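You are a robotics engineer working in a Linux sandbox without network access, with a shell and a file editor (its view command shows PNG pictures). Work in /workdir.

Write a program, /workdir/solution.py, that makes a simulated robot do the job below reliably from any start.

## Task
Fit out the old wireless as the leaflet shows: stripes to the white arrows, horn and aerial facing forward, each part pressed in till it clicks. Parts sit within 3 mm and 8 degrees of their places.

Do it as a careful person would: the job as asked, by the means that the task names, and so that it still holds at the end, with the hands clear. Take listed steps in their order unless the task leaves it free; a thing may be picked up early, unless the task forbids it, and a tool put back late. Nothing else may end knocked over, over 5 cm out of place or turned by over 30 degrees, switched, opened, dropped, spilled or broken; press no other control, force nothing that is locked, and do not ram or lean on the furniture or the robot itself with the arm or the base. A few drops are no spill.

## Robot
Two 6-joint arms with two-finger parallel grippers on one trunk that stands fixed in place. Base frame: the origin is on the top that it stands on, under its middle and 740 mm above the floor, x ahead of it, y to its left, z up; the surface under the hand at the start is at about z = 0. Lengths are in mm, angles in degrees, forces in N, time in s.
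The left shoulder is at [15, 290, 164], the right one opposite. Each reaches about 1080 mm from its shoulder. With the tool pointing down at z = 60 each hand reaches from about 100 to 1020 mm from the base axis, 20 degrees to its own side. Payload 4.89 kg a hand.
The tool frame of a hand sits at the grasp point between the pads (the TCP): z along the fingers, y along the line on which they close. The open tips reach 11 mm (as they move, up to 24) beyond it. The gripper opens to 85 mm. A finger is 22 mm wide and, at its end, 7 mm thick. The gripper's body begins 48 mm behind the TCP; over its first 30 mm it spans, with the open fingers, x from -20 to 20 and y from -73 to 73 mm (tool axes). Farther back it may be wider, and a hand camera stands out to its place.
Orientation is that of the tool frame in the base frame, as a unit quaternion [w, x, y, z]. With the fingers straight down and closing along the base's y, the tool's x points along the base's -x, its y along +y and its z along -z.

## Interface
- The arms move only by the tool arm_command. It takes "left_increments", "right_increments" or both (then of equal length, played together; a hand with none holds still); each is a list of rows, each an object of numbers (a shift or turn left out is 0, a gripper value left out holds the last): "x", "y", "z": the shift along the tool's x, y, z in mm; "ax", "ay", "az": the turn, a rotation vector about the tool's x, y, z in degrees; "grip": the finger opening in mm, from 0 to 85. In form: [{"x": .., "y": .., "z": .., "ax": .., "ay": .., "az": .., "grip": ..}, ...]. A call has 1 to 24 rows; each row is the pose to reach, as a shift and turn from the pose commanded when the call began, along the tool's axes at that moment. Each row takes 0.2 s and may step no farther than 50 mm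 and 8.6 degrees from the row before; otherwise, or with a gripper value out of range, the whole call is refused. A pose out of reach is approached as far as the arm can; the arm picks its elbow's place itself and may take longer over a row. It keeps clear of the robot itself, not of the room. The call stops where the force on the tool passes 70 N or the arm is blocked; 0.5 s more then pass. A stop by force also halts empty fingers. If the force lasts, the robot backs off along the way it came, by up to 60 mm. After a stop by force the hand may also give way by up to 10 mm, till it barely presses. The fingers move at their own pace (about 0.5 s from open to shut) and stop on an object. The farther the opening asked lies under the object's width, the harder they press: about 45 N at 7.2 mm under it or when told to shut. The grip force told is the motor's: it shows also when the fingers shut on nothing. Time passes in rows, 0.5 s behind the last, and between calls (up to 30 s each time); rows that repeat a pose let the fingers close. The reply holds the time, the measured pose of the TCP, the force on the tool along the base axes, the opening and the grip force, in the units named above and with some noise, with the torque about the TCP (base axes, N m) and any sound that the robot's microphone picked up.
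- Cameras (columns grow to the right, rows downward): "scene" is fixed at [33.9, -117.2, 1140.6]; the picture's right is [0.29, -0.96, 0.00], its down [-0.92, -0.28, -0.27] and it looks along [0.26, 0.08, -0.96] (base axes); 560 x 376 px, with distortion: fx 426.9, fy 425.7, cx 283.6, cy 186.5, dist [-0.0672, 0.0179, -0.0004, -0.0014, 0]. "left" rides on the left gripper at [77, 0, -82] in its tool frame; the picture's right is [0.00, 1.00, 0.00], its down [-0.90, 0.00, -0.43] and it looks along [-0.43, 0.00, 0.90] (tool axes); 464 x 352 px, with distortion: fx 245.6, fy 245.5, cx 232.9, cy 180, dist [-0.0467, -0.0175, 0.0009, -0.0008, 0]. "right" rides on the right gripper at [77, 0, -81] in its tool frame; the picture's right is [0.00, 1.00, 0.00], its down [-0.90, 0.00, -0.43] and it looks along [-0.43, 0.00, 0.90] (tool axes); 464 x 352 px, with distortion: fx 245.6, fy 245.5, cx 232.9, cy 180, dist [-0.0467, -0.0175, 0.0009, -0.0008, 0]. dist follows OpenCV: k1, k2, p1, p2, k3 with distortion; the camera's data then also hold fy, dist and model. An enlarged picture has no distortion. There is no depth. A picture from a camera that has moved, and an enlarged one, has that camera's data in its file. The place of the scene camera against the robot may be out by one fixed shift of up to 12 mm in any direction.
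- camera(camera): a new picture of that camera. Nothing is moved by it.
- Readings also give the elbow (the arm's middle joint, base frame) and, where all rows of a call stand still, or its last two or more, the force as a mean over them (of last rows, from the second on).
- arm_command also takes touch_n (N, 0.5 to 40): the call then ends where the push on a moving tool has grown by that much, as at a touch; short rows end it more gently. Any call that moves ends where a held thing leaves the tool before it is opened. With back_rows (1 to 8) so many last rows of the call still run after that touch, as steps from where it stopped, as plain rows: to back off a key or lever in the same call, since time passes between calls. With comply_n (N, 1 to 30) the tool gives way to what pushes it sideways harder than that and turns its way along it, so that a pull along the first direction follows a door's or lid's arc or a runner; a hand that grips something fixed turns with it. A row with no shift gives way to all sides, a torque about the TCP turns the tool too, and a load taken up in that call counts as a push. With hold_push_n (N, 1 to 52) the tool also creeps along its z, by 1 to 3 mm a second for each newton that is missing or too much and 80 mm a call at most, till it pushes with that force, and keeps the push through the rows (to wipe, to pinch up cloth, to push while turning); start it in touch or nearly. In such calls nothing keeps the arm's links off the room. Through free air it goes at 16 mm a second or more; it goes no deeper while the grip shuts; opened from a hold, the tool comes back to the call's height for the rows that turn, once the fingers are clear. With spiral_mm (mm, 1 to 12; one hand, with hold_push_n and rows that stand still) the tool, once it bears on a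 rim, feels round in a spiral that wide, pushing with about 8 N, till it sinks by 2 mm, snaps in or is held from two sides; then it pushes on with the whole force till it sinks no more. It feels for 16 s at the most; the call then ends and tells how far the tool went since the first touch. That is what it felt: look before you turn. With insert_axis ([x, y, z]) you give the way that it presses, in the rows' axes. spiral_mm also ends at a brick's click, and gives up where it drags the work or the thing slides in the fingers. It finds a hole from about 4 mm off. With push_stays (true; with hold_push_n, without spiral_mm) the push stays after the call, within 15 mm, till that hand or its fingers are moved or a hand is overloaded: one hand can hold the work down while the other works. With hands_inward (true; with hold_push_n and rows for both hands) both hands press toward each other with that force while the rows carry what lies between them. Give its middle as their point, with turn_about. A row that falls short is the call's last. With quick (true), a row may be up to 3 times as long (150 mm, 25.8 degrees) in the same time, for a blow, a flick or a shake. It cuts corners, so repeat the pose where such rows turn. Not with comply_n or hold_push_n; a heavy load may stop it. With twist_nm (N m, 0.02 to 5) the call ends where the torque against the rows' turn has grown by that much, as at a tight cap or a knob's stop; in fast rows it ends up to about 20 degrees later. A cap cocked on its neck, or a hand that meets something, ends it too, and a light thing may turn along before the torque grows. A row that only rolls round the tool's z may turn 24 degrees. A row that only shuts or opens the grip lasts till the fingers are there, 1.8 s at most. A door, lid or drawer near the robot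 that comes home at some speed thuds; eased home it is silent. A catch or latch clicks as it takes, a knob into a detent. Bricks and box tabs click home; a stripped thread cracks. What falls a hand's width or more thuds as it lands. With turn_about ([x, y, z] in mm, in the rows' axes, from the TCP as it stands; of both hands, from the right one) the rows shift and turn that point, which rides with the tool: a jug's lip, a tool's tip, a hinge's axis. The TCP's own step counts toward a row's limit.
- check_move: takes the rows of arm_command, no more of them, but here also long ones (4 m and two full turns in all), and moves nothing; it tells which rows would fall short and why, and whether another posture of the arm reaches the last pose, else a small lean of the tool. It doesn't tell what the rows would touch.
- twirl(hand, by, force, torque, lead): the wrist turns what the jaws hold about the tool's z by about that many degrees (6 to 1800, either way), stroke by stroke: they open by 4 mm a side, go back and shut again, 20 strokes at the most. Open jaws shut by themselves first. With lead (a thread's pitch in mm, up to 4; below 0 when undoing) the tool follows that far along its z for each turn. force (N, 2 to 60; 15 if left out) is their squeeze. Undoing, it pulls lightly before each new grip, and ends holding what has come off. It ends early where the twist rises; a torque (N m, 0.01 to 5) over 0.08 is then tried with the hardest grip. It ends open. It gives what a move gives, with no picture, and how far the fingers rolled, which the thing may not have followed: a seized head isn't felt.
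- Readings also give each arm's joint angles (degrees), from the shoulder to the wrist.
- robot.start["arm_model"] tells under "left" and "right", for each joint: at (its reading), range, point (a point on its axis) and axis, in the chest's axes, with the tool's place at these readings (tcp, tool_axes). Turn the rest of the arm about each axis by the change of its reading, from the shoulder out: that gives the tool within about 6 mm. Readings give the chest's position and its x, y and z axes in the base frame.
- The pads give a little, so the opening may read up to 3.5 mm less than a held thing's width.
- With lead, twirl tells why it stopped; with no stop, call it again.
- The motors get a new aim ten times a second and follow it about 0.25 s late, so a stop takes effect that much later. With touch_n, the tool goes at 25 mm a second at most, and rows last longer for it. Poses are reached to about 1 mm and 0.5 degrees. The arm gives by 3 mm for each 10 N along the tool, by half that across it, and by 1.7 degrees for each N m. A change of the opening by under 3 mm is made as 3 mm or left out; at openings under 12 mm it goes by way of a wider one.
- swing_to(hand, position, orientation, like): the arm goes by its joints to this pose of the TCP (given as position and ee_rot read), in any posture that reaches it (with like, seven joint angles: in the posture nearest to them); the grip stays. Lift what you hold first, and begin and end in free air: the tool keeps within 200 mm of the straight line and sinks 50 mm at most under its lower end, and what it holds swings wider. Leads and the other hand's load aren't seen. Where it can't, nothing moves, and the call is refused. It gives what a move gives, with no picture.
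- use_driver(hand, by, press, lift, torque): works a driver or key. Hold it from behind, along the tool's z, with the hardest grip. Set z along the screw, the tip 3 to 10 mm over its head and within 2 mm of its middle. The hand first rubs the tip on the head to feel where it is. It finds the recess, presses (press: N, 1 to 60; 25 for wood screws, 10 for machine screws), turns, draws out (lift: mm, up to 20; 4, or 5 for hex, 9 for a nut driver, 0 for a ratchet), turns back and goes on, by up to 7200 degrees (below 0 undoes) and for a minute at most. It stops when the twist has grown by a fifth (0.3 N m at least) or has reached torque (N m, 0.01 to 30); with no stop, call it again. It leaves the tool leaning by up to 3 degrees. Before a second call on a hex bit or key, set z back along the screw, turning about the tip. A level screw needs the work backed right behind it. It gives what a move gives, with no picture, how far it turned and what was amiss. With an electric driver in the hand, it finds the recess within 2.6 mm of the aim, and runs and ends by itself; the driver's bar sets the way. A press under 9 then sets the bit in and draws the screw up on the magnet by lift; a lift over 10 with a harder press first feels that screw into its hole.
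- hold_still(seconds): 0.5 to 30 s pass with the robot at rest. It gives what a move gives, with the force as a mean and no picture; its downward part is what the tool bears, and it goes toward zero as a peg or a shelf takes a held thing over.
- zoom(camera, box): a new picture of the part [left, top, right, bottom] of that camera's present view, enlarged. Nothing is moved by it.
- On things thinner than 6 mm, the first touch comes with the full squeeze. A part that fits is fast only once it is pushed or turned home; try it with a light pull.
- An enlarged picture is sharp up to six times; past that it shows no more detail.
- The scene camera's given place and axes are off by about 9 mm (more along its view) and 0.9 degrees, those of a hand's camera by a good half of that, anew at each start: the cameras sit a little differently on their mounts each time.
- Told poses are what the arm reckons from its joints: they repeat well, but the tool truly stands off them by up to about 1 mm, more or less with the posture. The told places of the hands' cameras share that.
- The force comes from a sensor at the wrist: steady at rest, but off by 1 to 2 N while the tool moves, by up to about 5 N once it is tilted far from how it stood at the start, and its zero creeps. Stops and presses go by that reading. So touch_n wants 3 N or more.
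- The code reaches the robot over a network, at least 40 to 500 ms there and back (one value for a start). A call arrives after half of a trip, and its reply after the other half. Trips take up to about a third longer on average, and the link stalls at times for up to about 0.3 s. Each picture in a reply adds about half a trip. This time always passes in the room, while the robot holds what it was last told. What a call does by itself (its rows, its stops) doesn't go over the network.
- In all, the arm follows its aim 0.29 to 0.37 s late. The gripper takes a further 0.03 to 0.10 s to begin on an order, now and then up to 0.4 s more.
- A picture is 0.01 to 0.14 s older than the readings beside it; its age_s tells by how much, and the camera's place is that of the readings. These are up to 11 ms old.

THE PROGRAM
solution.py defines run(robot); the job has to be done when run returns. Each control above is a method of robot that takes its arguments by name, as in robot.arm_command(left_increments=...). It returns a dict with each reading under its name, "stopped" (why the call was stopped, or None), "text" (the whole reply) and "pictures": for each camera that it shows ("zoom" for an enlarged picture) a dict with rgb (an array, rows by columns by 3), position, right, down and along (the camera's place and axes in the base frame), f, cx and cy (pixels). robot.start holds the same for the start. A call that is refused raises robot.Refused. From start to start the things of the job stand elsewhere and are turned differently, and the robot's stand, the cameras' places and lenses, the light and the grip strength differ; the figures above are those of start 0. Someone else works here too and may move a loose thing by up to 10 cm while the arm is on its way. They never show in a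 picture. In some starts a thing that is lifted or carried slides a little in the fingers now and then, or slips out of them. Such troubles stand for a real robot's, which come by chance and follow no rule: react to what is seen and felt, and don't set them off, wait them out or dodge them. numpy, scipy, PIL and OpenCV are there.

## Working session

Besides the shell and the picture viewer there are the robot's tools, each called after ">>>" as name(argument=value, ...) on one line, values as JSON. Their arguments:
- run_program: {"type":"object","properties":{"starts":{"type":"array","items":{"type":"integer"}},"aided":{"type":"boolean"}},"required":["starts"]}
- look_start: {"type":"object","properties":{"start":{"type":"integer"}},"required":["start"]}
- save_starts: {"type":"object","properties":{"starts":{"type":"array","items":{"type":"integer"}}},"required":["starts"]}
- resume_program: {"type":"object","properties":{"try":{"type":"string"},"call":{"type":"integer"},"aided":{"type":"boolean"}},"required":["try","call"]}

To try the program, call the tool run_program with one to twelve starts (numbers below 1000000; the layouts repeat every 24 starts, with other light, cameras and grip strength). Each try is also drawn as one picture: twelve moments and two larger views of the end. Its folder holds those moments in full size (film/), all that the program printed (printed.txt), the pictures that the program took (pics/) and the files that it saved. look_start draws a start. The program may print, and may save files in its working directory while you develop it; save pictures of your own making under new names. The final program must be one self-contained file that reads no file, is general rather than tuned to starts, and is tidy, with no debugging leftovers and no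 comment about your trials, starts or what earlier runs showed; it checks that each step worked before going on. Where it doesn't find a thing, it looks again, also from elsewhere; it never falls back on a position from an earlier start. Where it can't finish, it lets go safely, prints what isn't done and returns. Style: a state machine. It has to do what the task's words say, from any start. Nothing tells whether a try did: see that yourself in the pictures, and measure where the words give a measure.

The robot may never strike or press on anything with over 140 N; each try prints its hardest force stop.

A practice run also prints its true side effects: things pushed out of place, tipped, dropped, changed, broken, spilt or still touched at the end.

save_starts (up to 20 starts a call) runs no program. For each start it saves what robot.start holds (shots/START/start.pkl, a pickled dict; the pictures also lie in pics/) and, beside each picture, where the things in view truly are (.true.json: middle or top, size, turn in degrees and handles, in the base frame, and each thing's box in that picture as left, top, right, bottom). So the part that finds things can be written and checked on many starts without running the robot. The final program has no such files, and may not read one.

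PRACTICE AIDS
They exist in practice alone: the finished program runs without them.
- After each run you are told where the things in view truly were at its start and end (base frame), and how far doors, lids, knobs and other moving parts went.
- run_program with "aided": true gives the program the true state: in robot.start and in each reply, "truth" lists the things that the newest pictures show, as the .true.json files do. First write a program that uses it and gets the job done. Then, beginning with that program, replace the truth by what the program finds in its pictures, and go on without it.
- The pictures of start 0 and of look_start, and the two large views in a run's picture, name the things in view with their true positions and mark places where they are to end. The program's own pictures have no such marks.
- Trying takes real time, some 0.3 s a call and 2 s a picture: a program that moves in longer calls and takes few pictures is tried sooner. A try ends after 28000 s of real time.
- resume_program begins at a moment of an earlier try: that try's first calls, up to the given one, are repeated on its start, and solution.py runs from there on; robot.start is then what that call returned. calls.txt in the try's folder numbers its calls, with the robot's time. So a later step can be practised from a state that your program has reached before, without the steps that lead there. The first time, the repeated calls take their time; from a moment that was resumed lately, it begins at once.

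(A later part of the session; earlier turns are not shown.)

```bash
cd /workdir; cat src/k_plan.py src/l_sight.py
```

```text
# ---------------------------------------------------------------- planning grasps

DEPTHS = (5.0, 10.0, 13.5, 16.5, 19.5)
HOVER = 12.0
STANDOFF = 55.0
RUNS = (8, 17, 27, 40, STANDOFF)
RELEASE = 5.0
HANDOVER_COST = 1.6


class Grasp:
    """A hand's grip on a site, with the part's pose in the tool frame.

    The hand comes or goes at this opening along way (tool frame); seat is where this grip can set the part in."""

    def __init__(self, hand, site, hold, cost=0.0, opening=None, way=-Z, seat=None):
        self.hand, self.site, self.hold, self.cost, self.way, self.seat = hand, site, hold, cost, way, seat
        self.opening = site.width + 12 if opening is None else opening

    def tool(self, place, back=0.0):
        return place @ inv(self.hold) @ shift(*self.way * back)


def moved(tools, offsets):
    tools = tools.copy()
    tools[..., :3, 3] += offsets
    return tools


def swept(tools, ways, width, runs=RUNS):
    return np.concatenate([place_balls(moved(tools, ways * run), hand_balls(width)) for run in runs], 1)


def pinch(gaps, scale):
    """A cost that grows as a gap closes, and is endless where there is none."""
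    return np.where(gaps > 0, 2.0 * np.exp(-np.maximum(gaps, 0) / scale), np.inf)


def site_grasps(part, site, up):
    """Tool poses in the part's frame at which the fingers close on the site alone, and their costs.

    Among them are those that close square to up."""
    base = frame(-site.axis, np.cross(site.axis, up + (1e-3, 2e-3, 0)), site.at) if site.round else frame(-Z, site.axis, site.at)
    rolls = np.array([turn(Z, roll) for roll in range(0, 360, 15 if site.round else 180)])
    pitches = np.array([turn(Y, pitch) for pitch in np.arange(-180, 180, 7.5)])
    tools = (base @ rolls[:, None, None] @ pitches[:, None] @ np.array([shift(z=-depth) for depth in DEPTHS])).reshape(-1, 4, 4)
    balls = place_balls(tools, hand_balls(site.width))
    costs = site.cost + ((np.resize(DEPTHS, len(tools)) - 5) / 12) ** 3 + pinch(part.shape.gap(np.eye(4), balls[:, PAD_BALLS:]), 0.7)
    usable = np.isfinite(costs) & (part.shape.gap(np.eye(4), balls[:, :PAD_BALLS]) > -1.6)
    return tools[usable], costs[usable]


def free_ways(world, part, place, tools, width, opening, margin):
    """How the open hand best leaves the part at this place from each tool pose, and the cost of the tight spots on that way."""
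    shut, wide = place_balls(tools, hand_balls(width)), place_balls(tools, hand_balls(opening))
    costs = pinch(np.minimum(world.room(shut, [part]) - 0.6, world.room(wide, [part]) - margin), 2.2)
    live = np.flatnonzero(np.isfinite(costs))
    costs[live] += 0.5 * pinch(world.room(wide[live, PAD_BALLS:], [part]) - 1.5, 4)
    ways, best = np.zeros((len(tools), 3)), np.full(len(tools), np.inf)
    for extra, way in ((0.0, -tools[live, :3, 2]), (0.05, np.tile(Z, (len(live), 1)))):
        balls = swept(tools[live], way, opening)
        cost = extra + 0.5 * pinch(world.room(balls, [part]) - margin, 2.2) + pinch(part.shape.gap(place, balls) - 0.3, 0.7)
        better = cost < best[live]
        best[live[better]], ways[live[better]] = cost[better], way[better]
    return costs + best, ways


def arm_costs(world, hand, stations, width):
    """The cost of the arm's postures at stacks of tool poses that it passes one after the other."""
    solved = [hand.arm.joints(tools) for tools in stations]
    ok = np.all([ok & (np.abs(q - solved[0][0]).max(1, initial=0) < 45) for q, ok in solved], 0)
    costs = np.where(ok, 0.0, np.inf)
    if ok.any():
        gaps = np.min([world.arm_room(hand, q[ok], hand_balls(width)[PAD_BALLS:], hand.other.arm.column()) for q, _ in solved], 0)
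        slack = np.min([np.minimum(q[ok] - hand.arm.range[:, 0], hand.arm.range[:, 1] - q[ok]).min(1) for q, _ in solved], 0)
        costs[ok] = 0.5 * pinch(gaps - 2, 10) + 0.5 * pinch(slack - 3, 8)
    return costs


def by_cost(grasps):
    return sorted((grasp for grasp in grasps if np.isfinite(grasp.cost)), key=lambda grasp: grasp.cost)


def pick_grasps(world, hands, part, place):
    """The grasps that can take the part from this place, best first."""
    found = []
    for site in part.sites:
        grasps, costs = site_grasps(part, site, place[2, :3])
        tools = place @ grasps
        costs += (angle(-tools[:, :3, 2], Z) / 70) ** 2 + 1.2 * np.abs(tools[:, 2, 1])
        tools, costs = tools[tools[:, 2, 2] < -0.25], costs[tools[:, 2, 2] < -0.25]
        wide, narrow = (free_ways(world, part, place, tools, site.width, min(site.width + spare, 85), 0.6) for spare in (13, 6))
        tight = narrow[0] + 0.8 < wide[0]
        costs += np.where(tight, narrow[0] + 0.8, wide[0])
        live = np.isfinite(costs)
        tools, costs, ways, spares = tools[live], costs[live], np.where(tight[:, None], narrow[1], wide[1])[live], np.where(tight, 6, 13)[live]
        costs += 0.5 * pinch(world.room(swept(tools, Z, site.width, RUNS[1::2]), [part]) - 0.6, 2.2)
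        for hand in hands:
            totals = costs + arm_costs(world, hand, [tools, moved(tools, STANDOFF * ways), moved(tools, STANDOFF * Z)], site.width)
            found += [Grasp(hand, site, inv(tools[k]) @ place, totals[k], min(site.width + spares[k], 85), ways[k] @ tools[k, :3, :3])
                      for k in np.argsort(totals)[:400]]
    return by_cost(found)


def seat_grasps(world, part, seats, grasps):
    """Those of the grasps that can set the part into one of the seats, with that seat and their way out, best first."""
    found, rise = [], (part.plunge + HOVER) * Z
    for hand, site in dict.fromkeys((grasp.hand, grasp.site) for grasp in grasps if grasp.site.firm):
        group = [grasp for grasp in grasps if grasp.hand is hand and grasp.site is site]
        local = inv(np.array([grasp.hold for grasp in group]))
        base = np.array([grasp.cost for grasp in group]) + (angle(-local[:, :3, 2], Z) / 45) ** 2 + np.abs(local[:, 2, 1]) + site.toll
        if part.kind == "valve":
            base += 0.5 * (angle((local @ CAMERA)[:, :3, 3] * (1, 1, 0), -Y) > 55)
        for seat in seats:
            k = np.argsort(base)[:min((local[:, 2, 2] < 0.05).sum(), 1500 // len(seats))]
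            costs = base[k] + arm_costs(world, hand, [seat @ local[k], moved(seat @ local[k], rise)], site.width)
            k, costs = k[np.isfinite(costs)], costs[np.isfinite(costs)]
            tight, ways = free_ways(world, part, seat, seat @ local[k], site.width, site.width + RELEASE, -0.6)
            k, costs, ways = (v[np.isfinite(tight)] for v in (k, costs + tight, ways))
            tools = seat @ local[k]
            costs += 0.5 * pinch(world.room(swept(tools, rise, site.width, (-0.06, 0.35, 0.7, 1.0)), [part]) - 0.3, 2.2)
            costs += 0.3 * arm_costs(world, hand, [moved(tools, STANDOFF * ways)], site.width)
            found += [Grasp(hand, site, group[i].hold, cost, site.width + RELEASE, way @ tool[:3, :3], seat) for i, cost, way, tool in zip(k, costs, ways, tools)]
    return by_cost(found)


def taker_grasps(world, hand, part, seats, up):
    """The grasps with which this hand could set the part in, were it handed over."""
    return seat_grasps(world, part, seats, [Grasp(hand, site, hold, cost) for site in part.sites if site.firm
                                            for tools, costs in [site_grasps(part, site, up)] for hold, cost in zip(inv(tools), costs)])


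def crossings(part, giver, takers):
    """Those of the takers' grasps that can come and close while the giver holds the part, and let it go; best first."""
    found, tool = [], inv(giver.hold)[None]
    holding, leaving = place_balls(tool, hand_balls(giver.site.width)), swept(tool, -tool[:, :3, 2], giver.site.width + 9, (0, *RUNS))
    for site in part.sites if part.shape.gap(np.eye(4), leaving)[0] > -0.5 else ():
        group = [taker for taker in takers if taker.site is site and angle(taker.hold[2, :3], giver.hold[2, :3]) > 55][:500]
        tools = inv(np.reshape([taker.hold for taker in group], (-1, 4, 4)))
        k = np.flatnonzero(ball_gap(place_balls(tools, hand_balls(site.width)), holding) > 2.2)[:60]
        coming = swept(tools[k], -tools[k, :3, 2], site.width + 11, (0, *RUNS))
        gaps = np.minimum(ball_gap(coming, holding), ball_gap(place_balls(tools[k], hand_balls(site.width)), leaving) + 1)
        costs = pinch(gaps - 2.2, 2.5) + pinch(part.shape.gap(np.eye(4), coming) - 0.5, 1.0)
        found += [Grasp(group[i].hand, site, group[i].hold, group[i].cost + cost, site.width + 11, seat=group[i].seat) for i, cost in zip(k, costs)]
    return by_cost(found)


MEETINGS = np.array([shift(x, y, z) @ frame(-slant(bearing, lean), X) @ turn(Z, roll)
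                     for x, y, z in ((400, 0, 230), (400, 0, 300), (450, 90, 300), (450, -90, 300), (350, 0, 380), (470, 0, 400))
                     for lean in (10, 30, 50, 70, 90) for bearing in range(0, 360, 30) for roll in range(0, 360, 30)])


def meeting(world, part, giver, taker):
    """A place in free air at which the part can pass from one grasp to the other, or None."""
    places = MEETINGS @ giver.hold
    solved = [grasp.hand.arm.joints(grasp.tool(places, back)) for back in (0, STANDOFF + 15) for grasp in (giver, taker)]
    k = np.flatnonzero(np.all([ok & (np.abs(q - solved[i % 2][0]).max(1) < 35) for i, (q, ok) in enumerate(solved)], 0))
    slack = np.min([np.minimum(q[k] - g.hand.arm.range[:, 0], g.hand.arm.range[:, 1] - q[k]).min(1, initial=99) for (q, _), g in zip(solved, 2 * (giver, taker))], 0)
    costs = pinch(slack, 10) + places[k, 2, 3] / 300 + (np.abs(solved[0][0][k] - giver.hand.q) @ JOINT_MM) / 2500
    order = np.argsort(costs)[:160]
    k, costs, bodies = k[order], costs[order], []
    for grasp, (q, _) in zip(2 * (giver, taker), solved):
        hand, ends = grasp.hand, np.concatenate([hand_balls(grasp.site.width + 11), place_balls(grasp.hold[None], part.balls[::4])[0]])
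        costs += pinch(world.clearance(hand, q[k], hand.other.arm.column(), ends) - TRAVEL_GAP + 4, 6)
        bodies.append((np.concatenate(hand.arm.link_balls(q[k]), 1), place_balls(hand.arm.tools(q[k]), hand_balls(85)[PAD_BALLS:])))
    for i, j in ((0, 1), (1, 0), (0, 3), (3, 0), (2, 1), (1, 2)):
        costs += 0.3 * pinch(ball_gap(bodies[i][0], np.concatenate(bodies[j], 1)) - 14, 15)
    return places[k[costs.argmin()]] if np.isfinite(costs).any() else None


def plan_pick(world, hands, part, place, seats, shunned=()):
    """The best grasp for taking the part so that it can be set in, by the same hand or after a handover; its cost is that of the whole."""
    picks = pick_grasps(world, hands, part, place)
    for pick in picks:
        pick.cost += sum(1.5 for tool in shunned if np.less(gap(tool, pick.tool(place)), (12, 12)).all())
    best, cost = None, np.inf
    for direct in seat_grasps(world, part, seats, picks)[:1]:
        best, cost = next(pick for pick in picks if pick.hold is direct.hold), direct.cost
    picks, pairs = by_cost(picks), []
    for hand in hands:
        mine = [pick for pick in picks if pick.hand is hand and pick.cost + HANDOVER_COST + 0.8 < cost]
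        takers = taker_grasps(world, hand.other, part, seats, place[2, :3]) if mine else []
        for site in part.sites:
            for pick in [pick for pick in mine if pick.site is site][:10]:
                pairs += [(pick.cost + taker.cost + HANDOVER_COST, pick, taker) for taker in crossings(part, pick, takers)[:1]]
    for total, pick, taker in sorted(pairs, key=lambda pair: pair[0])[:8]:
        if total < cost and meeting(world, part, Grasp(pick.hand, pick.site, pick.hold), taker) is not None:
            best, cost = pick, total
    if best:
        best.cost = cost
    return best


def plan_push(world, hands, part, cloths):
    """A push with shut fingers that brings a hemmed-in part into the open: the hand and its poses before and after, or None."""
    place, middle, options = part.place, part.middle, []
    body = place_balls(shift(z=2.5)[None] @ place, part.balls)
    halo = np.array([(*(middle + 0.6 * (apply(place, site.at) - middle) + (site.width / 2 + 13) * slant(bearing, 90) + 6 * Z), 9)
                     for site in part.sites for bearing in range(0, 360, 30)])

    def tightness(balls, skip):
        return pinch(world.room(balls, [*skip, cloths]) - 0.5, 2.2) + np.clip(-world.room(balls, skip) / 5, 0, 2)

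    for bearing in heading(place[:3, 2]) + np.arange(0, 360, 180 if part.kind == "valve" else 30):
        way, runs = slant(bearing, 90), np.arange(0, 85, 6.0)
        gaps = world.room(body + np.c_[runs[:, None] * way, 0 * runs][:, None], [part, cloths])
        free = np.cumprod(gaps > min(gaps[0], 0) - 1.2).astype(bool) & (runs > 10)
        line = middle - np.arange(0, 2 * part.shape.reach)[:, None] * way
        rear = line[np.flatnonzero(part.shape.distance(apply(inv(place), line)) < 4).max(initial=0)]
        tools = np.array([frame(-slant(toward, lean), way, rear - 13 * way - 5 * Z) @ turn(Z, roll) @ shift(z=-tip_reach(0))
                          for toward, lean in [(0, 0), *((b, a) for b in bearing + np.arange(0, 360, 45) for a in (15, 30))] for roll in range(0, 360, 90)])
        costs = tightness(swept(tools, Z, 0, (0, *RUNS)), []) + (angle(-tools[:, :3, 2], Z) / 40) ** 2
        for run in runs[free][::-2]:
            ends = moved(tools, (run + 10) * way)
            room = np.minimum(world.room(halo[:, None] + (*(run * way), 0), [part]), 6).mean()
            totals = costs + tightness(swept(tools, way, 0, np.linspace(0, run + 10, 5)), [part]) - room + run / 60
            for hand in hands if np.all(np.abs(middle + run * way - (400, 0, 0))[:2] < (240, 520)) else ():
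                total = totals + arm_costs(world, hand, [tools, ends, moved(tools, STANDOFF * Z)], 0)
                options.append((total.min(), hand, tools[total.argmin()], ends[total.argmin()]))
    best = min(options, key=lambda option: option[0], default=(np.inf,))
    return best[1:] if np.isfinite(best[0]) else None


def plan_rest(world, hand):
    """A tool pose at which the hand's load lies as low as it can on a bare spot of the table, or None."""
    part, fingers = hand.load, hand_balls(hand.site.width + 12)
    middle, corners = apply(hand.hold, part.shape.skin_at.mean(0)), apply(hand.hold, part.shape.corners)
    downs = slant(*np.mgrid[0:360:10, 0:86:5].reshape(2, -1))
    depths = np.maximum((corners @ downs.T).max(0), (fingers[:, :3] @ downs.T + fingers[:, 3:]).max(0) + 2)
    falls = depths - downs @ middle + angle(downs, Z) / 30 + 20 * (part.kind == "knob") * (downs @ hand.hold[:3, 2])
    spots = level_grid((180, -480), (641, 481), 0, 30.0).reshape(-1, 3)
    disc = np.array([(*(r * slant(bearing, 90) + 50 * Z), 50) for r in (0, part.shape.reach - 20) for bearing in range(0, 360, 45)])
    spots = spots[np.minimum(*(world.room(disc * scale + np.c_[spots, np.full(len(spots), -1)][:, None]) for scale in ((1, 1, 1, 1), (1.5, 1.5, 0.3, 0.3)))) > 0]
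    for k in np.argsort(falls)[:60:3] if len(spots) else ():
        level = shift(z=depths[k] - downs[k] @ middle) @ inv(frame(-downs[k], Y, middle))
        tools = np.array([shift(*spot) @ turn(Z, yaw) @ level for spot in spots for yaw in range(0, 360, 30)])
        costs = arm_costs(world, hand, [tools, moved(tools, STANDOFF * Z)], hand.site.width) + np.linalg.norm(tools[:, :3, 3] - (420, 0, 0), axis=1) / 300
        costs += pinch(world.room(swept(tools, Z, hand.site.width + 12, (0, *RUNS[1::2]))) - 1, 2.2)
        if np.isfinite(costs).any():
            return tools[costs.argmin()]
    return None


def plan_carry(world, part, held, seats):
    """The best grasp for setting in a part that is held: the present one, or one of the other hand with the place to meet."""
    best, place = next(iter(seat_grasps(world, part, seats, [held])), None), None
    if not best or best.cost > HANDOVER_COST + 1.2:
        takers = crossings(part, held, taker_grasps(world, held.hand.other, part, seats, held.hold[1, :3]))
        for taker in takers[:40:4]:
            if not best or taker.cost + HANDOVER_COST < best.cost:
                place = meeting(world, part, held, taker)
                if place is not None:
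                    return taker, place
    return best, None


# ---------------------------------------------------------------- looking at the parts

SURE, PROBABLE, LIKELY = 0.42, 0.33, 0.2
CLEAR_STRIPE = 0.5
CELLS = [np.array([x, side * y, 25.0]) for side in (1, -1) for x, y in ((240, 240), (440, 220), (440, 430), (240, 430))]
FAR_CELLS = [np.array([x, y, 25.0]) for x, y in ((560, 330), (540, 60), (330, 0), (200, 0), (540, -330))]
SLIPS = np.array([shift(x, 0, z) @ turn(Y, a) for x in (-10, -5, 0, 5, 10) for z in (-6, 0, 6, 12) for a in range(-90, 91, 6)])


def from_side(direction, target):
    """Rates camera poses by how squarely they look at a side of the target that faces in this direction."""
    return lambda cameras: 3 * unit(cameras[:, :3, 3] - target) @ direction


class Sight:
    """Finds the things on the table and follows them, in the hand too."""

    def __init__(self, rig, wireless):
        self.rig, self.world, self.set = rig, rig.world, wireless
        self.close_views, self.stripe = [], 0.0

    def free_hands(self):
        return [hand for hand in self.rig.hands if not hand.load]

    def sweep(self, cells, passes=2, distance=380):
        """Pictures of each cell of the table from above, from another side in each pass."""
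        views = [[] for _ in cells]
        for first in range(0, len(cells), 4):
            for k in range(passes):
                for cell, seen in list(zip(cells, views))[first:first + 4][::(-1) ** k]:
                    whim = slant(self.world.dice.uniform(0, 360), 8)
                    seen.append(self.rig.seek_view(self.free_hands(), cell, 150, distance, overhead(seen, cell, whim), core=100))
        return sum(views, [])

    def sweep_round(self, point):
        return self.sweep([np.array([*np.clip(point[:2], (200, -480), (600, 480)), 30.0])], 3, 340)

    def view_of(self, part, place, hands, worth):
        middle, radius = apply(place, part.shape.middle), part.shape.reach + 14
        blockers = [(shape, at) for shape, at in self.world.standing([part]) if shape.distance(apply(inv(at), middle)) < 220]
        probes = apply(place, part.shape.skin_at[::len(part.shape.skin_at) // 14])
        return self.rig.seek_view(hands, middle, radius, 190 + 0.6 * radius, worth, 0.7 * radius, probes, blockers)

    def study(self, part, place, count=2):
        """Looks closely at a part that should lie at this place; gives where it is and how sure that is."""
        views, others, middle = [], self.world.standing([part]), apply(place, part.shape.middle)
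        while len(views) < count:
            views.append(self.view_of(part, place, self.free_hands(), novelty(views, middle) if views else overhead([], middle)))
        place, quality = match(part, place, views, others, (6, 3.5, 2, 1.5))
        if quality < SURE + 0.1:
            leads = search(part, views, self.world, middle[:2] - 45, middle[:2] + 45, max(middle[2] + 20, 60))[:2]
            place, quality = max([(place, quality)] + [match(part, lead, views, others, (3, 1.5)) for lead, _ in leads], key=lambda f: f[1])
        self.close_views = views
        return place, quality

    def seek_stripe(self, part, place, views, hands):
        """Adds views of a valve till its stripe is clear, and gives the place turned to it, or else to the side that can't be seen."""
        others, tried = self.world.standing([part]), []
        while True:
            place, self.stripe, seen = find_stripe(part.shape, place, views, others)
            part.front_known = self.stripe > CLEAR_STRIPE
            if part.front_known and seen[0] > 0.6:
                return place
            base, normals = apply(place, (0, 0, 26)), slant(AROUND - 90, 90) @ place[:3, :3].T
            wanted = 1 / (0.4 + ndimage.uniform_filter1d(seen, 25, mode="wrap")) + 3 * (self.stripe > 0.35) * (AROUND == 0)
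            wanted *= (normals[:, 2] > -0.35) * np.all([angle(normals, normal) > 40 for normal in tried], 0)
            if len(tried) == 3 or not wanted.any():
                return place if part.front_known else place @ turn(Z, AROUND[ndimage.uniform_filter1d(seen, 45, mode="wrap").argmin()])
            tried.append(normals[wanted.argmax()])
            views.append(self.view_of(part, place, hands, from_side(unit(tried[-1] + 0.3 * Z), base)))

    def find(self, part, views, low=TABLE[0], high=TABLE[1], top=60.0, count=6):
        """Places the part by the first lead from these views that is sure or that a close look bears out."""
        tested = []
        for place, quality in search(part, views, self.world, low, high, top, count):
            middle = apply(place, part.shape.middle)
            if quality < 0.1 or len(tested) == 4:
                break
            if all(np.linalg.norm(middle - other) > 25 for other in tested):
                tested.append(middle)
                if quality < SURE + 0.16 or part.kind == "horn":
                    place, quality = self.study(part, place)
                if quality > SURE:
                    part.place = place
                    return True
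        return False

    def find_near(self, part, point):
        """Searches the table and the set's top round a point."""
        low, high = np.clip((point[:2] - 170, point[:2] + 170), *TABLE)
        return self.find(part, self.sweep_round(point), low, high, 130.0, 10)

    def set_in(self, view):
        """Where the set seems to stand in this view, or None if too few of its marks show."""
        loads = [(hand.load.shape, hand.tool @ hand.hold) for hand in self.rig.hands if hand.load]
        seen, spots = settle_set([view], self.set.place, self.world.standing([self.set]) + loads, (6, 6, 0.7, 0.0005, 0.0005, 0.03), 3.5)
        return seen if len(spots[0]) >= 5 else None

    def put_set(self, place):
        self.set.place = place
        for part in self.world.things:
            if isinstance(part, Part) and part.seat is not None:
                part.place = place @ part.seat

    def follow_set(self, hand):
        """Puts the set where the hand's camera shows it; tells whether it does."""
        seen = self.set_in(self.rig.look(hand))
        if seen is not None:
            self.put_set(seen)
        return seen is not None

    def relocate_set(self):
        """Looks for the set afresh, and takes its new place if it has been moved."""
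        seen = locate_set(self.rig)
        if not np.less(gap(seen, self.set.place), (4, 1.5)).all():
            self.put_set(seen)

    def own_view(self, hand, part, place):
        return self.rig.look(hand, apply(place, part.shape.middle), part.shape.reach + 14)

    def side_view(self, hand, views, front=0.7):
        """A view of the hand's load by the other camera, from a new side, set right by the set's marks if it shows them."""
        part, place = hand.load, hand.tool @ hand.hold
        middle = apply(place, part.shape.middle)

        def worth(cameras):
            sights = unit(cameras[:, :3, 3] - middle)
            across = np.min([np.linalg.norm(np.cross(sights, unit(view.eye - middle)), axis=1) for view in views], 0)
            value = 3 * across + 2 * np.minimum(np.abs(sights @ hand.tool[:3, 1]), 0.75) - 1.5 * np.abs(sights @ place[:3, 2])
            return value - front * (part.kind == "valve") * sights @ place[:3, 1]

        view = self.view_of(part, place, [hand.other], worth)
        seen = self.set_in(self.rig.look(hand.other))
        if seen is not None:
            view.correct(self.set.place @ inv(seen))
        return view

    def track(self, hand, views):
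        """Measures how the load sits in the hand; gives how sure that is.

        Only two views or more can tell that it has slid or swung between the fingers."""
        part, guess, others = hand.load, hand.tool @ hand.hold, self.world.standing()
        pivot = hand.tool @ shift(*apply(hand.hold, hand.site.at))

        def refit(start, sway=(4, 0.8, 4, 4, 8, 4)):
            return match(part, start, views, others, (5, 3, 2, 1.5), sway=sway, about=pivot, wobbles=[view.wobble(hand) for view in views])

        if len(views) == 1:
            place, quality = refit(guess, (2, 0.6, 2, 2, 3, 2))
        else:
            place, quality = refit(guess)
            slips = pivot @ SLIPS @ inv(pivot) @ guess
            for slip in slips[np.argsort(-cover(part.shape, slips, views))[:16:4]]:
                other, better = refit(slip)
                if better > quality + 0.04:
                    place, quality = other, better
        self.stripe = 0.0
        if quality > LIKELY:
            if part.kind == "valve" and part.front_known:
                turned, self.stripe, seen = find_stripe(part.shape, place, views, others, 30)
                self.stripe *= seen[0] > 0.2
                place = turned if self.stripe > CLEAR_STRIPE else place
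            hand.hold = inv(hand.tool) @ place
        return quality
```

```bash
cd /workdir; cat src/d_view.py src/e_find.py src/e_fit.py
```

```text
# ---------------------------------------------------------------- pictures

class View:
    """A hand camera's picture, free of distortion, with the camera's corrected place."""

    def __init__(self, picture, hand, robot):
        self.hand, self.robot, self.corrected = hand, robot, False
        self.rgb, self.f = picture["rgb"], float(picture["f"])
        self.centre = np.array([picture["cx"], picture["cy"]]) - 0.5
        if picture.get("dist") is not None:
            lens = np.array([[self.f, 0, self.centre[0]], [0, picture["fy"], self.centre[1]], [0, 0, 1]])
            self.rgb = cv2.undistort(self.rgb, lens, np.asarray(picture["dist"], float))
        self.told = frame(picture["along"], picture["down"], picture["position"])
        self.set_mount(hand.mount)
        self.size = np.array(self.rgb.shape[1::-1])
        self.tone = np.log(cv2.GaussianBlur(self.rgb * hand.gains, (0, 0), 0.7) + 24)

    def set_mount(self, mount):
        self.place = self.told @ mount
        self.eye = self.place[:3, 3]

    def correct(self, change):
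        self.place, self.corrected = change @ self.place, True
        self.eye = self.place[:3, 3]

    def wobble(self, hand):
        """How far the view may be off as against this hand."""
        return 0.15 if self.hand is hand else 0.6 if self.corrected else 2.0

    @cached_property
    def odds(self):
        """For each pixel, the chance that it shows each material."""
        red, green, blue = np.moveaxis(self.tone, -1, 0)
        odds = np.empty(red.shape + (len(PALETTE),), np.float32)
        for k, (u0, w0, b0, du, dw, db, common) in enumerate(PALETTE.values()):
            b = ((red + green + blue) / 3 - b0) / db
            u, w = (red - green - u0) / du + 0.5 * b, (green - blue - w0) / dw + 0.4 * b
            odds[..., k] = common / (du * dw * db) * (1 + (b * b + 1.3 * u * u + 1.8 * (w - 0.6 * u) ** 2) / 6) ** -4.5
        odds /= odds.sum(-1, keepdims=True)
        # Thin red lines on a pale ground blur into it, and show only against their surroundings.
        ground = cv2.morphologyEx(self.tone, cv2.MORPH_CLOSE, np.ones((9, 9)))
        dip = ground - self.tone
        streak = np.clip((dip[..., 1] - dip[..., 0] - 0.08) / 0.14, 0, 1) * (dip[..., 2] < 1.25 * dip[..., 1]) * (ground[..., 0] - ground[..., 1] < 0.14)
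        odds[..., COLOURS.index("red")] = np.maximum(odds[..., COLOURS.index("red")], streak)
        return odds

    def chance(self, *colours):
        return self.odds[..., [COLOURS.index(colour) for colour in colours]].sum(-1)

    @cached_property
    def open(self):
        """Which pixels the robot leaves free."""
        mask = np.ones(self.rgb.shape[:2], np.uint8)
        for ball in self.robot[self.depth(self.robot[:, :3]) > self.robot[:, 3] + 12]:
            cv2.circle(mask, np.int32(self.pixels(ball[:3])).tolist(), int(ball[3] * self.f / self.depth(ball[:3])), 0, -1)
        return mask

    def at(self, pixels):
        cells = np.clip(np.rint(pixels), 0, self.size - 1).astype(int)
        return cells[..., 1], cells[..., 0]

    def share(self, pixels, colours):
        """How much each pixel looks like its colour; in the shade some materials pass for others."""
        cells = self.at(pixels)
        return np.where(colours > 0, self.odds[(*cells, colours)] + 0.2 * self.odds[(*cells, SHADED[colours])] * (SHADED[colours] > 0), 0.4)

    def depth(self, points):
        return (points - self.eye) @ self.place[:3, 2]

    def pixels(self, points):
        local = (points - self.eye) @ self.place[:3, :3]
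        return local[..., :2] / np.maximum(local[..., 2:], 1.0) * self.f + self.centre

    def rays(self, pixels):
        flat = (np.asarray(pixels, float) - self.centre) / self.f
        return unit(flat @ self.place[:3, :2].T + self.place[:3, 2])

    def on_level(self, pixels, z):
        rays = self.rays(pixels)
        return self.eye + rays * (z - self.eye[2]) / np.minimum(rays[..., 2:], -0.02)

    def shows(self, pixels, rim=2):
        return ((pixels >= rim) & (pixels <= self.size - 1 - rim)).all(-1)


def sample(image, pixels):
    """Values of an image at a grid (rows, columns, 2) of sub-pixel places."""
    pixels = np.asarray(pixels, np.float32)
    if not pixels.size:
        return np.zeros(pixels.shape[:-1] + image.shape[2:], image.dtype)
    return cv2.remap(image, pixels[..., 0], pixels[..., 1], cv2.INTER_LINEAR, borderMode=cv2.BORDER_REPLICATE)


def behind_balls(balls, points, eye):
    """Which points lie behind any of these balls as seen from the eye."""
    centres, rays = balls[:, :3] - eye, points - eye
    lengths = np.linalg.norm(rays, axis=1, keepdims=True)
    along = (rays / lengths) @ centres.T
    return (((centres * centres).sum(1) - along ** 2 < balls[:, 3] ** 2) & (along > balls[:, 3] + 10) & (along < lengths)).any(1)


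def unhidden(view, points, blockers):
    free = view.shows(view.pixels(points)) & ~behind_balls(view.robot, points, view.eye)
    for shape, place in blockers:
        free[free] = ~shape.hides(place, points[free], view.eye)
    return free


def outline(view, shape, place, blockers=()):
    """The shape's visible edge points, with outward normals in the picture, lengths, colours and kinds."""
    eye = apply(inv(place), view.eye)
    facing = np.einsum("nki,ni->nk", shape.edge_faces, unit(eye - shape.edge_at))
    rim = (facing > 0).sum(1) == 1
    i = np.flatnonzero(rim | (shape.edge_sharp & (facing > 0.12).all(1)))
    points = apply(place, shape.edge_at[i])
    free = unhidden(view, points, [(shape, place), *blockers])
    i, points = i[free], points[free]
    pixels = view.pixels(points)
    way = view.pixels(points + shape.edge_way[i] @ place[:3, :3].T) - pixels
    normals = unit(way[:, ::-1] * (1, -1))
    inner = view.pixels(points + shape.edge_sides[i, facing[i].argmax(1)] @ place[:3, :3].T) - pixels
    normals *= np.where((inner * normals).sum(1) > 0, -1, 1)[:, None]
    return points, normals, np.linalg.norm(way, axis=1) * view.depth(points) / view.f, shape.edge_colour[i], rim[i]


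# ---------------------------------------------------------------- finding things

TABLE = ((110, -580), (730, 600))


def gather(views, grid, response, mask=lambda view: view.open):
    """The mean of a response computed from each view, over the views that see each grid point, and their number."""
    total, count = np.zeros((2, *grid.shape[:-1]), np.float32)
    for view in views:
        pixels = view.pixels(grid)
        seen = view.shows(pixels)
        cells = view.at(pixels[seen])
        weight = mask(view)[cells]
        total[seen] += response(view)[cells] * weight
        count[seen] += weight
    return total / (count + 0.5), count


def spot_keys(views, key, low, high):
    """Points within a box where the views agree on a patch of the key's colour and size, best first.

    A very small patch is a line on a pale ground."""
    colour, _, radius = key
    step = 3.0 if radius < 8 else 5.0
    grid = np.stack([level_grid(low, high, z, step) for z in np.arange(low[2], high[2], 1.5 * step)]).astype(np.float32)

    def response(view):
        size, odds = radius * view.f / (view.eye[2] - 40), view.chance(colour)
        if radius > 18:
            odds = cv2.morphologyEx(odds, cv2.MORPH_CLOSE, np.ones((int(1.3 * size) | 1,) * 2))
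        patch, around = cv2.GaussianBlur(odds, (0, 0), 0.6 * size), (int(6 * size) | 1,) * 2
        if radius < 8:
            pale = cv2.GaussianBlur(view.chance("cream", "board", "wood") + odds, (0, 0), size)
            return 1.5 * (patch - 2 * cv2.blur(odds, around)) * np.clip(2.5 * pale - 1.2, 0, 1)
        return patch - 0.8 * cv2.blur(odds, around)

    score = gather(views, grid, response)[0]
    peaks = (score == ndimage.maximum_filter(score, (9, *[int(2.2 * max(radius, 8) / step) | 1] * 2))) & (score > 0.03)
    return grid[peaks][np.argsort(-score[peaks])].astype(float)


def cover(shape, places, views):
    """For each of a stack of places, how well the views show each of the shape's colours there, from 0 to 1."""
    points, colours, firsts, sights, weights = shape.looks
    points = np.float32(points @ places[:, :3, :3].transpose(0, 2, 1) + places[:, None, :3, 3])
    found, whole = 0.0, 1e-6
    for view in views:
        pixels = view.pixels(points)
        weight = weights[(np.einsum("nji,nj->ni", places[:, :3, :3], view.eye - points[:, 0]) @ sights.T).argmax(1)]
        seen = view.shows(pixels) * view.open[view.at(pixels)]
        found += np.add.reduceat(weight * np.where(seen, np.minimum(view.share(pixels, colours) / 0.6, 1), 0.25), firsts, 1)
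        whole += np.add.reduceat(weight, firsts, 1)
    say = np.sqrt(whole)
    return np.exp((say * np.log(found / whole + 0.08)).sum(1) / say.sum(1)) - 0.08 - np.maximum(-points[..., 2].min(1) - 3, 0) / 30


def improve(shape, key, places, views, dice, spreads):
    """Random search from a stack of places for the best cover; gives the better ones with their scores."""
    _, key_at, radius = key
    places = places @ shift(*key_at)
    for spread in spreads:
        jitter = dice.normal(0, spread, (len(places), 12, 6)) * ([0.35 * radius + 2] * 3 + [0.14] * 3)
        jitter[:, 0] = 0
        tries = np.repeat(places[:, None], 12, 1)
        tries[..., :3, :3] = Rotation.from_rotvec(jitter[..., 3:].reshape(-1, 3)).as_matrix().reshape(-1, 12, 3, 3) @ tries[..., :3, :3]
        tries[..., :3, 3] += jitter[..., :3]
        scores = cover(shape, tries.reshape(-1, 4, 4) @ shift(*-np.array(key_at)), views).reshape(-1, 12)
        best = np.argsort(-scores.max(1))[:10]
        places, scores = tries[best, scores[best].argmax(1)], scores[best].max(1)
    return places @ shift(*-np.array(key_at)), scores


def showing(views, point, count=4):
    """The views that show a point best."""
    def rating(view):
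        pixel = view.pixels(point)
        return np.minimum(pixel, view.size - pixel).min() * max(view.depth(point), 0) / view.f * view.open[view.at(pixel)]

    return [view for view in sorted(views, key=rating, reverse=True)[:count] if rating(view) > 3]


def match(part, place, views, blockers, reaches, **options):
    """Fits a part to the views; gives its place and how sure that is, from 0 to 1."""
    options.setdefault("sway", (12, 12, 12, 15, 15, 0.01 if part.kind == "valve" else 15))
    place, edges = fit(part.shape, place, views, blockers, reaches, **options)
    return place, edges * np.sqrt(max(agreement(part.shape, place, views, blockers), 0))


def agreement(shape, place, views, blockers):
    """How well the views show each of the shape's colours where it faces them; the worst colour counts most."""
    points, normals = apply(place, shape.skin_at), shape.skin_normal @ place[:3, :3].T
    found, whole = np.zeros(len(COLOURS)), np.zeros(len(COLOURS))
    for view in views:
        facing = (unit(view.eye - points) * normals).sum(1)
        i = np.flatnonzero(facing > 0.3)
        i = i[unhidden(view, points[i], [(shape, place), *blockers])]
        weight, share = facing[i] ** 3 * shape.skin_area[i], view.share(view.pixels(points[i]), shape.skin_colour[i])
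        found += np.bincount(shape.skin_colour[i], weight * np.minimum(share / 0.4, 1), len(COLOURS))
        whole += np.bincount(shape.skin_colour[i], weight, len(COLOURS))
    weight = np.minimum(whole, 40 * len(views))
    return np.exp(weight @ np.log(found / (whole + 1e-6) + 0.02) / weight.sum()) if weight.sum() else 0.0


def key_leads(part, key, views, world, low, high, count):
    """For the best patches of the key's colour in a box: the views that show each, and a few places for the part there."""
    yaws, leads, starts = np.array([turn(Z, yaw) for yaw in range(0, 360, 15)]), [], []
    turns = np.concatenate([yaws @ inv(frame(up, X + 2 * Y + 3 * Z)) for up in part.ups]) @ shift(*-np.array(key[1]))
    spots = spot_keys(views, key, low, high)
    ranks = np.arange(len(spots), dtype=float)
    for thing in world.things:
        if thing.place is not None and thing is not part and (thing.opaque or isinstance(thing, Cloths)):
            inside = thing.shape.distance(apply(inv(thing.place), spots)) < (2 if isinstance(thing, Part) else -3)
            ranks[inside] += np.inf if thing.opaque else 40
    for spot in spots[np.argsort(ranks)[:min(3 * count, np.isfinite(ranks).sum())]]:
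        near, places = showing(views, spot), shift(*spot) @ turns
        if near:
            places, scores = improve(part.shape, key, places[np.argsort(-cover(part.shape, places, near))[:20]], near, world.dice, (1.0,))
            leads.append((scores[0] + 0.3 * 0.75 ** len(leads), places, near))
    for _, places, near in sorted(leads, key=lambda lead: -lead[0])[:count]:
        places, scores = improve(part.shape, key, places, near, world.dice, (0.8, 0.5, 0.3, 0.15))
        places = [p for k, p in enumerate(places) if scores[k] > max(0.1, scores[0] - 0.15) and (gap(places[:k], p)[1] > 30).all()][:3]
        if part.kind == "knob" and places:
            places.append(places[0] @ shift(*key[1]) @ turn(Z, 180) @ shift(*-np.array(key[1])))
        starts.append((near, places))
    return starts


def search(part, views, world, low=TABLE[0], high=TABLE[1], top=60.0, count=6):
    """The likely places of a part like this one in a region, with how sure each is, best first."""
    others, yaws = world.standing([part]), np.array([turn(Z, yaw) for yaw in range(0, 360, 15)])
    starts = [start for key in part.keys for start in key_leads(part, key, views, world, (*low, 12), (*high, top + part.shape.reach), count)]
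    for board in world.things:
        for kind, foot in board.holes if board.place is not None else ():
            places = board.place @ shift(*foot) @ (yaws[:1] if kind in ("coil", "valve") else yaws)
            near = showing(views, apply(places[0], part.shape.middle))
            if kind == part.kind and near and ((places[0, :2, 3] > low) & (places[0, :2, 3] < high)).all():
                starts.append((near, places[np.argsort(-cover(part.shape, places, near))[:2]]))
    found = [(*max((match(part, p, near, others, (6, 3.5, 2.5)) for p in places), key=lambda f: f[1]), near) for near, places in starts if len(places)]
    found.sort(key=lambda f: -f[1])
    for k, (place, quality, near) in enumerate(found[:4] if part.shape.reach > 55 else ()):
        found[k] = *max((place, quality), match(part, place, near, others, (12, 8, 5, 3.5, 2.5)), key=lambda f: f[1]), near
    taken = [thing.middle for thing in world.things if isinstance(thing, Part) and thing.place is not None and thing is not part]
    found = [f[:2] for f in found if all(np.linalg.norm(apply(f[0], part.shape.middle) - middle) > 16 for middle in taken)]
    return sorted(found, key=lambda f: -f[1])


def search_boards(views, boards, world):
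    """Places the boards where the views show their pale rectangles."""
    grid = level_grid((0, -700), (640, 700), 12, 5.0)
    pale = gather(views, grid, lambda view: view.chance("board", "wood", "cream"))[0] * (grid[..., 0] < 540)
    cells, scores = level_grid((-200, -200), (201, 201), 0, 5.0), []
    for yaw in range(0, 180, 4):
        beyond = (np.abs(apply(turn(Z, -yaw), cells))[..., :2] - (115, 140)).max(-1)
        scores.append(cv2.filter2D(pale, -1, np.float32((beyond < 0) - 1.5 * ((beyond > 0) & (beyond < 18))), borderType=cv2.BORDER_CONSTANT))
    scores, fits = np.array(scores), []
    for _ in boards:
        k, row, column = np.unravel_index(scores.argmax(), scores.shape)
        at = grid[row, column] * (1, 1, 0)
        scores[:, np.linalg.norm(grid - at, axis=-1) < 230] = -np.inf
        near = [view for view in views if view.shows(view.pixels(at), -150)]
        fits.append([max((fit(board.shape, shift(*at) @ turn(Z, 4 * k + half), near, world.standing(boards), (14, 7, 3), (30, 30, 0.1, 0.02, 0.02, 10))
                          for half in (0, 180)), key=lambda f: f[1]) for board in boards])
    if fits[0][0][1] + fits[1][1][1] < fits[0][1][1] + fits[1][0][1]:
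        fits.reverse()
    for k, board in enumerate(boards):
        board.place = fits[k][k][0] if fits[k][k][1] > 0.3 else board.place


class Cloths(Thing):
    """What else lies on the table, taken to be soft: the room that no view shows to be bare."""

    CELL = 5.0

    def __init__(self):
        super().__init__("cloths", None, opaque=False)
        self.grid = np.stack([level_grid(*TABLE, z, self.CELL) for z in np.arange(5, 70, self.CELL)]).astype(np.float32)
        self.filled = np.zeros(self.grid.shape[:-1], bool)

    def update(self, views, parts, furniture):
        def beside_parts(view):
            mask = view.open.copy()
            for part in parts:
                if part.place is not None and view.depth(part.middle) > 60:
                    hull = cv2.convexHull(np.int32(view.pixels(apply(part.place, 1.1 * part.shape.corners - 0.1 * part.shape.middle))))
                    cv2.fillConvexPoly(mask, hull, 0)
            return mask

        bare, count = gather(views, self.grid, lambda view: cv2.blur(view.chance("table", "brown", "board", "wood", "black"), (7, 7)), beside_parts)
        self.filled = np.where(count > 1, bare < 0.27, self.filled)
        for thing in furniture:
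            self.filled[:, thing.shape.distance(apply(inv(thing.place), self.grid[0])) < 4] = False
        filled = np.logical_and.accumulate(self.filled | np.roll(self.filled, -2, 0), 0) & self.filled
        patches = ndimage.label(ndimage.binary_opening(filled[2], np.ones((4, 4))))[0]
        large = (np.bincount(patches.ravel()) * self.CELL ** 2 > 2500)[patches] & (patches > 0)
        points = self.grid[filled & ndimage.binary_dilation(large)]
        self.shape, self.place = (Heap(points, self.CELL), np.eye(4)) if len(points) > 50 else (None, None)


AROUND = np.arange(0, 360, 2)


def base_bands(view, place, blockers):
    """Round a valve's base: how pale it is, and how squarely the view sees it there (0 where it doesn't)."""
    normals = slant(AROUND - 90, 90)
    points = apply(place, 13.3 * normals + np.arange(20.0, 35.0, 2)[:, None, None] * Z)
    facing = (unit(view.eye - points[3]) * (normals @ place[:3, :3].T)).sum(1)
    seen = unhidden(view, points.reshape(-1, 3), blockers).reshape(points.shape[:2]) & (facing > 0.1)
    pale = np.ma.masked_array(sample(view.tone, view.pixels(points))[..., 2], ~seen)
    weight = np.where(seen.sum(0) >= 3, facing, 0)
    pale = np.ma.median(pale, 0).filled(0)
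    return pale - (np.percentile(pale[weight > 0], 35) if weight.any() else 0), weight


def find_stripe(shape, place, views, blockers, within=180):
    """The valve's place turned so that its front lies on the white stripe, how clear the stripe is, and how well each side was seen."""
    total, whole, worst = np.zeros(len(AROUND)), np.full(len(AROUND), 0.05), np.full(len(AROUND), 9.0)
    for view in views:
        seen = fit(shape, place, [view], blockers, (3.5, 2, 1.2), (2.5, 2.5, 2.5, 0.7, 0.7, 0.01), place @ shift(z=26))[0]
        pale, weight = base_bands(view, seen, [(shape, seen), *blockers])
        inner = np.sort([np.roll(pale, k) for k in range(-3, 4)], 0)[:4].mean(0)
        sides = [np.where(np.roll(weight, 8 * s) > 0.15, np.mean([np.roll(pale, k * s) for k in (7, 8, 9)], 0), 0) for s in (-1, 1)]
        score = inner - 0.7 * np.maximum(*sides) - 0.3 * np.minimum(*sides)
        weight = np.maximum(weight - 0.25, 0) * (np.roll(weight, 3) * np.roll(weight, -3) > 0)
        total, whole = total + weight * score, whole + weight
        worst = np.minimum(worst, np.where(weight > 0.25, ndimage.maximum_filter1d(score, 9, mode="wrap"), 9))
    score = np.minimum(total / whole, 2 * worst)
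    best = np.where(np.abs(wrap(AROUND)) <= within, score, -9).argmax()
    near = np.maximum(np.roll(score, 5 - best)[:11] - 0.5 * score[best], 1e-6)
    return place @ turn(Z, AROUND[best] + 2 * (near @ np.arange(-5, 6)) / near.sum()), score[best], np.roll(whole, -best)


# ---------------------------------------------------------------- fitting a shape to pictures

STEPS = np.linspace(-1, 1, 41)


def edge_profiles(view, shape, place, blockers, reach):
    """Along a line across each visible edge point: how much each step looks like that edge."""
    points, normals, lengths, colours, rim = outline(view, shape, place, blockers)
    scale = view.f / view.depth(points)
    pixels = view.pixels(points)[:, None] + normals[:, None] * (scale[:, None] * STEPS * reach)[..., None]
    across = normals[:, None] * np.maximum(0.8, scale * reach / 30)[:, None, None]
    contrast, askew = (np.linalg.norm(sample(view.tone, pixels + d) - sample(view.tone, pixels - d), axis=-1) for d in (across, across[..., ::-1] * (1, -1)))
    contrast = np.maximum(contrast - 0.8 * askew, 0)
    strength = contrast ** 2 / (contrast + 0.12)
    depth = normals[:, None] * np.maximum(2.2, scale * 0.3 * reach)[:, None, None]
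    inner, outer = (view.share(pixels + side * depth, colours[:, None]) for side in (-1, 1))
    like = np.minimum(strength, 0.35) ** 2 * strength * np.where(rim[:, None], (0.05 + inner) * (1.15 - outer), 1.0)
    like = like / (like.max(1, keepdims=True, initial=0) + 1e-5)
    # A mirror shows its surroundings at its rim, so only a slender piece of one has a sure outline.
    local = apply(inv(place), points)
    mirror = (colours == COLOURS.index("steel")) & (np.hypot(local[:, 0], local[:, 1]) > 10.5)
    lengths = lengths * np.where(mirror, 0.04, np.where(rim, 1.0, 0.6))
    outward = unit(np.cross(view.rays(view.pixels(points)), np.cross(normals @ view.place[:3, :2].T, view.place[:3, 2])))
    outward *= np.sign(((outward @ view.place[:3, :2]) * normals).sum(1))[:, None]
    return points, outward, lengths, like, strength


def fit(shape, place, views, blockers=(), reaches=(6, 3, 1.5), sway=(30, 30, 30, 30, 30, 30), about=None, anchor=None, wobbles=None):
    """The place at which the shape's edges lie on those in the views, and the share of them that does.

    It may differ from the anchor by about sway (mm and degrees, in the frame about); each view may be off by its wobble."""
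    anchor = place if anchor is None else anchor
    about = anchor @ shift(*shape.middle) if about is None else about
    wobbles = np.full(len(views), 0.7) if wobbles is None else np.asarray(wobbles, float)
    prior = 1 / np.r_[np.array(sway) * np.r_[1, 1, 1, np.radians([1, 1, 1])], np.repeat(wobbles, 3)] ** 2
    offsets = np.zeros((len(views), 3))
    for reach in reaches:
        rows, likes, weights = [], [], []
        for k, view in enumerate(views):
            points, outward, lengths, like, _ = edge_profiles(view, shape, shift(*offsets[k]) @ place, blockers, reach)
            local, row = outward @ about[:3, :3], np.zeros((len(points), len(prior)))
            row[:, :6] = np.c_[local, np.cross(apply(inv(about), points), local)]
            row[:, 6 + 3 * k:9 + 3 * k] = outward
            rows.append(row), likes.append(like), weights.append(lengths)
        rows, likes, weights = map(np.concatenate, (rows, likes, weights))
        so_far = inv(about) @ place @ inv(anchor) @ about
        so_far = np.r_[so_far[:3, 3], Rotation.from_matrix(so_far[:3, :3]).as_rotvec(), offsets.ravel()]
        x = np.zeros(len(prior))
        for spread in np.geomspace(0.7, 0.18, 10) * reach:
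            odds = likes * np.exp(-0.5 * ((STEPS * reach - (rows @ x)[:, None]) / spread) ** 2)
            total = odds.sum(1) + 1e-9
            trust = weights * total / (total + 0.3) / (12 * (0.1 + spread ** 2))
            x = np.linalg.solve(rows.T @ (rows * trust[:, None]) + np.diag(prior), rows.T @ (trust * (odds @ STEPS) * reach / total) - prior * so_far)
        place, offsets = about @ nudge(x) @ inv(about) @ place, offsets + x[6:].reshape(-1, 3)
    return place, support(shape, [shift(*offset) @ place for offset in offsets], views, blockers)


def support(shape, places, views, blockers=()):
    """The share of the shape's visible edges that the views bear out."""
    found, whole = 0.0, 40.0
    for view, place in zip(views, places):
        _, _, lengths, like, strength = edge_profiles(view, shape, place, blockers, 3.0)
        near = np.abs(STEPS) * 3 < 0.4 + 0.6 * view.depth(apply(place, shape.middle)) / view.f
        found += lengths @ (np.sqrt(like) * np.minimum(strength / 0.06, 1))[:, near].max(1, initial=0)
        whole += lengths.sum()
    return found / whole
```

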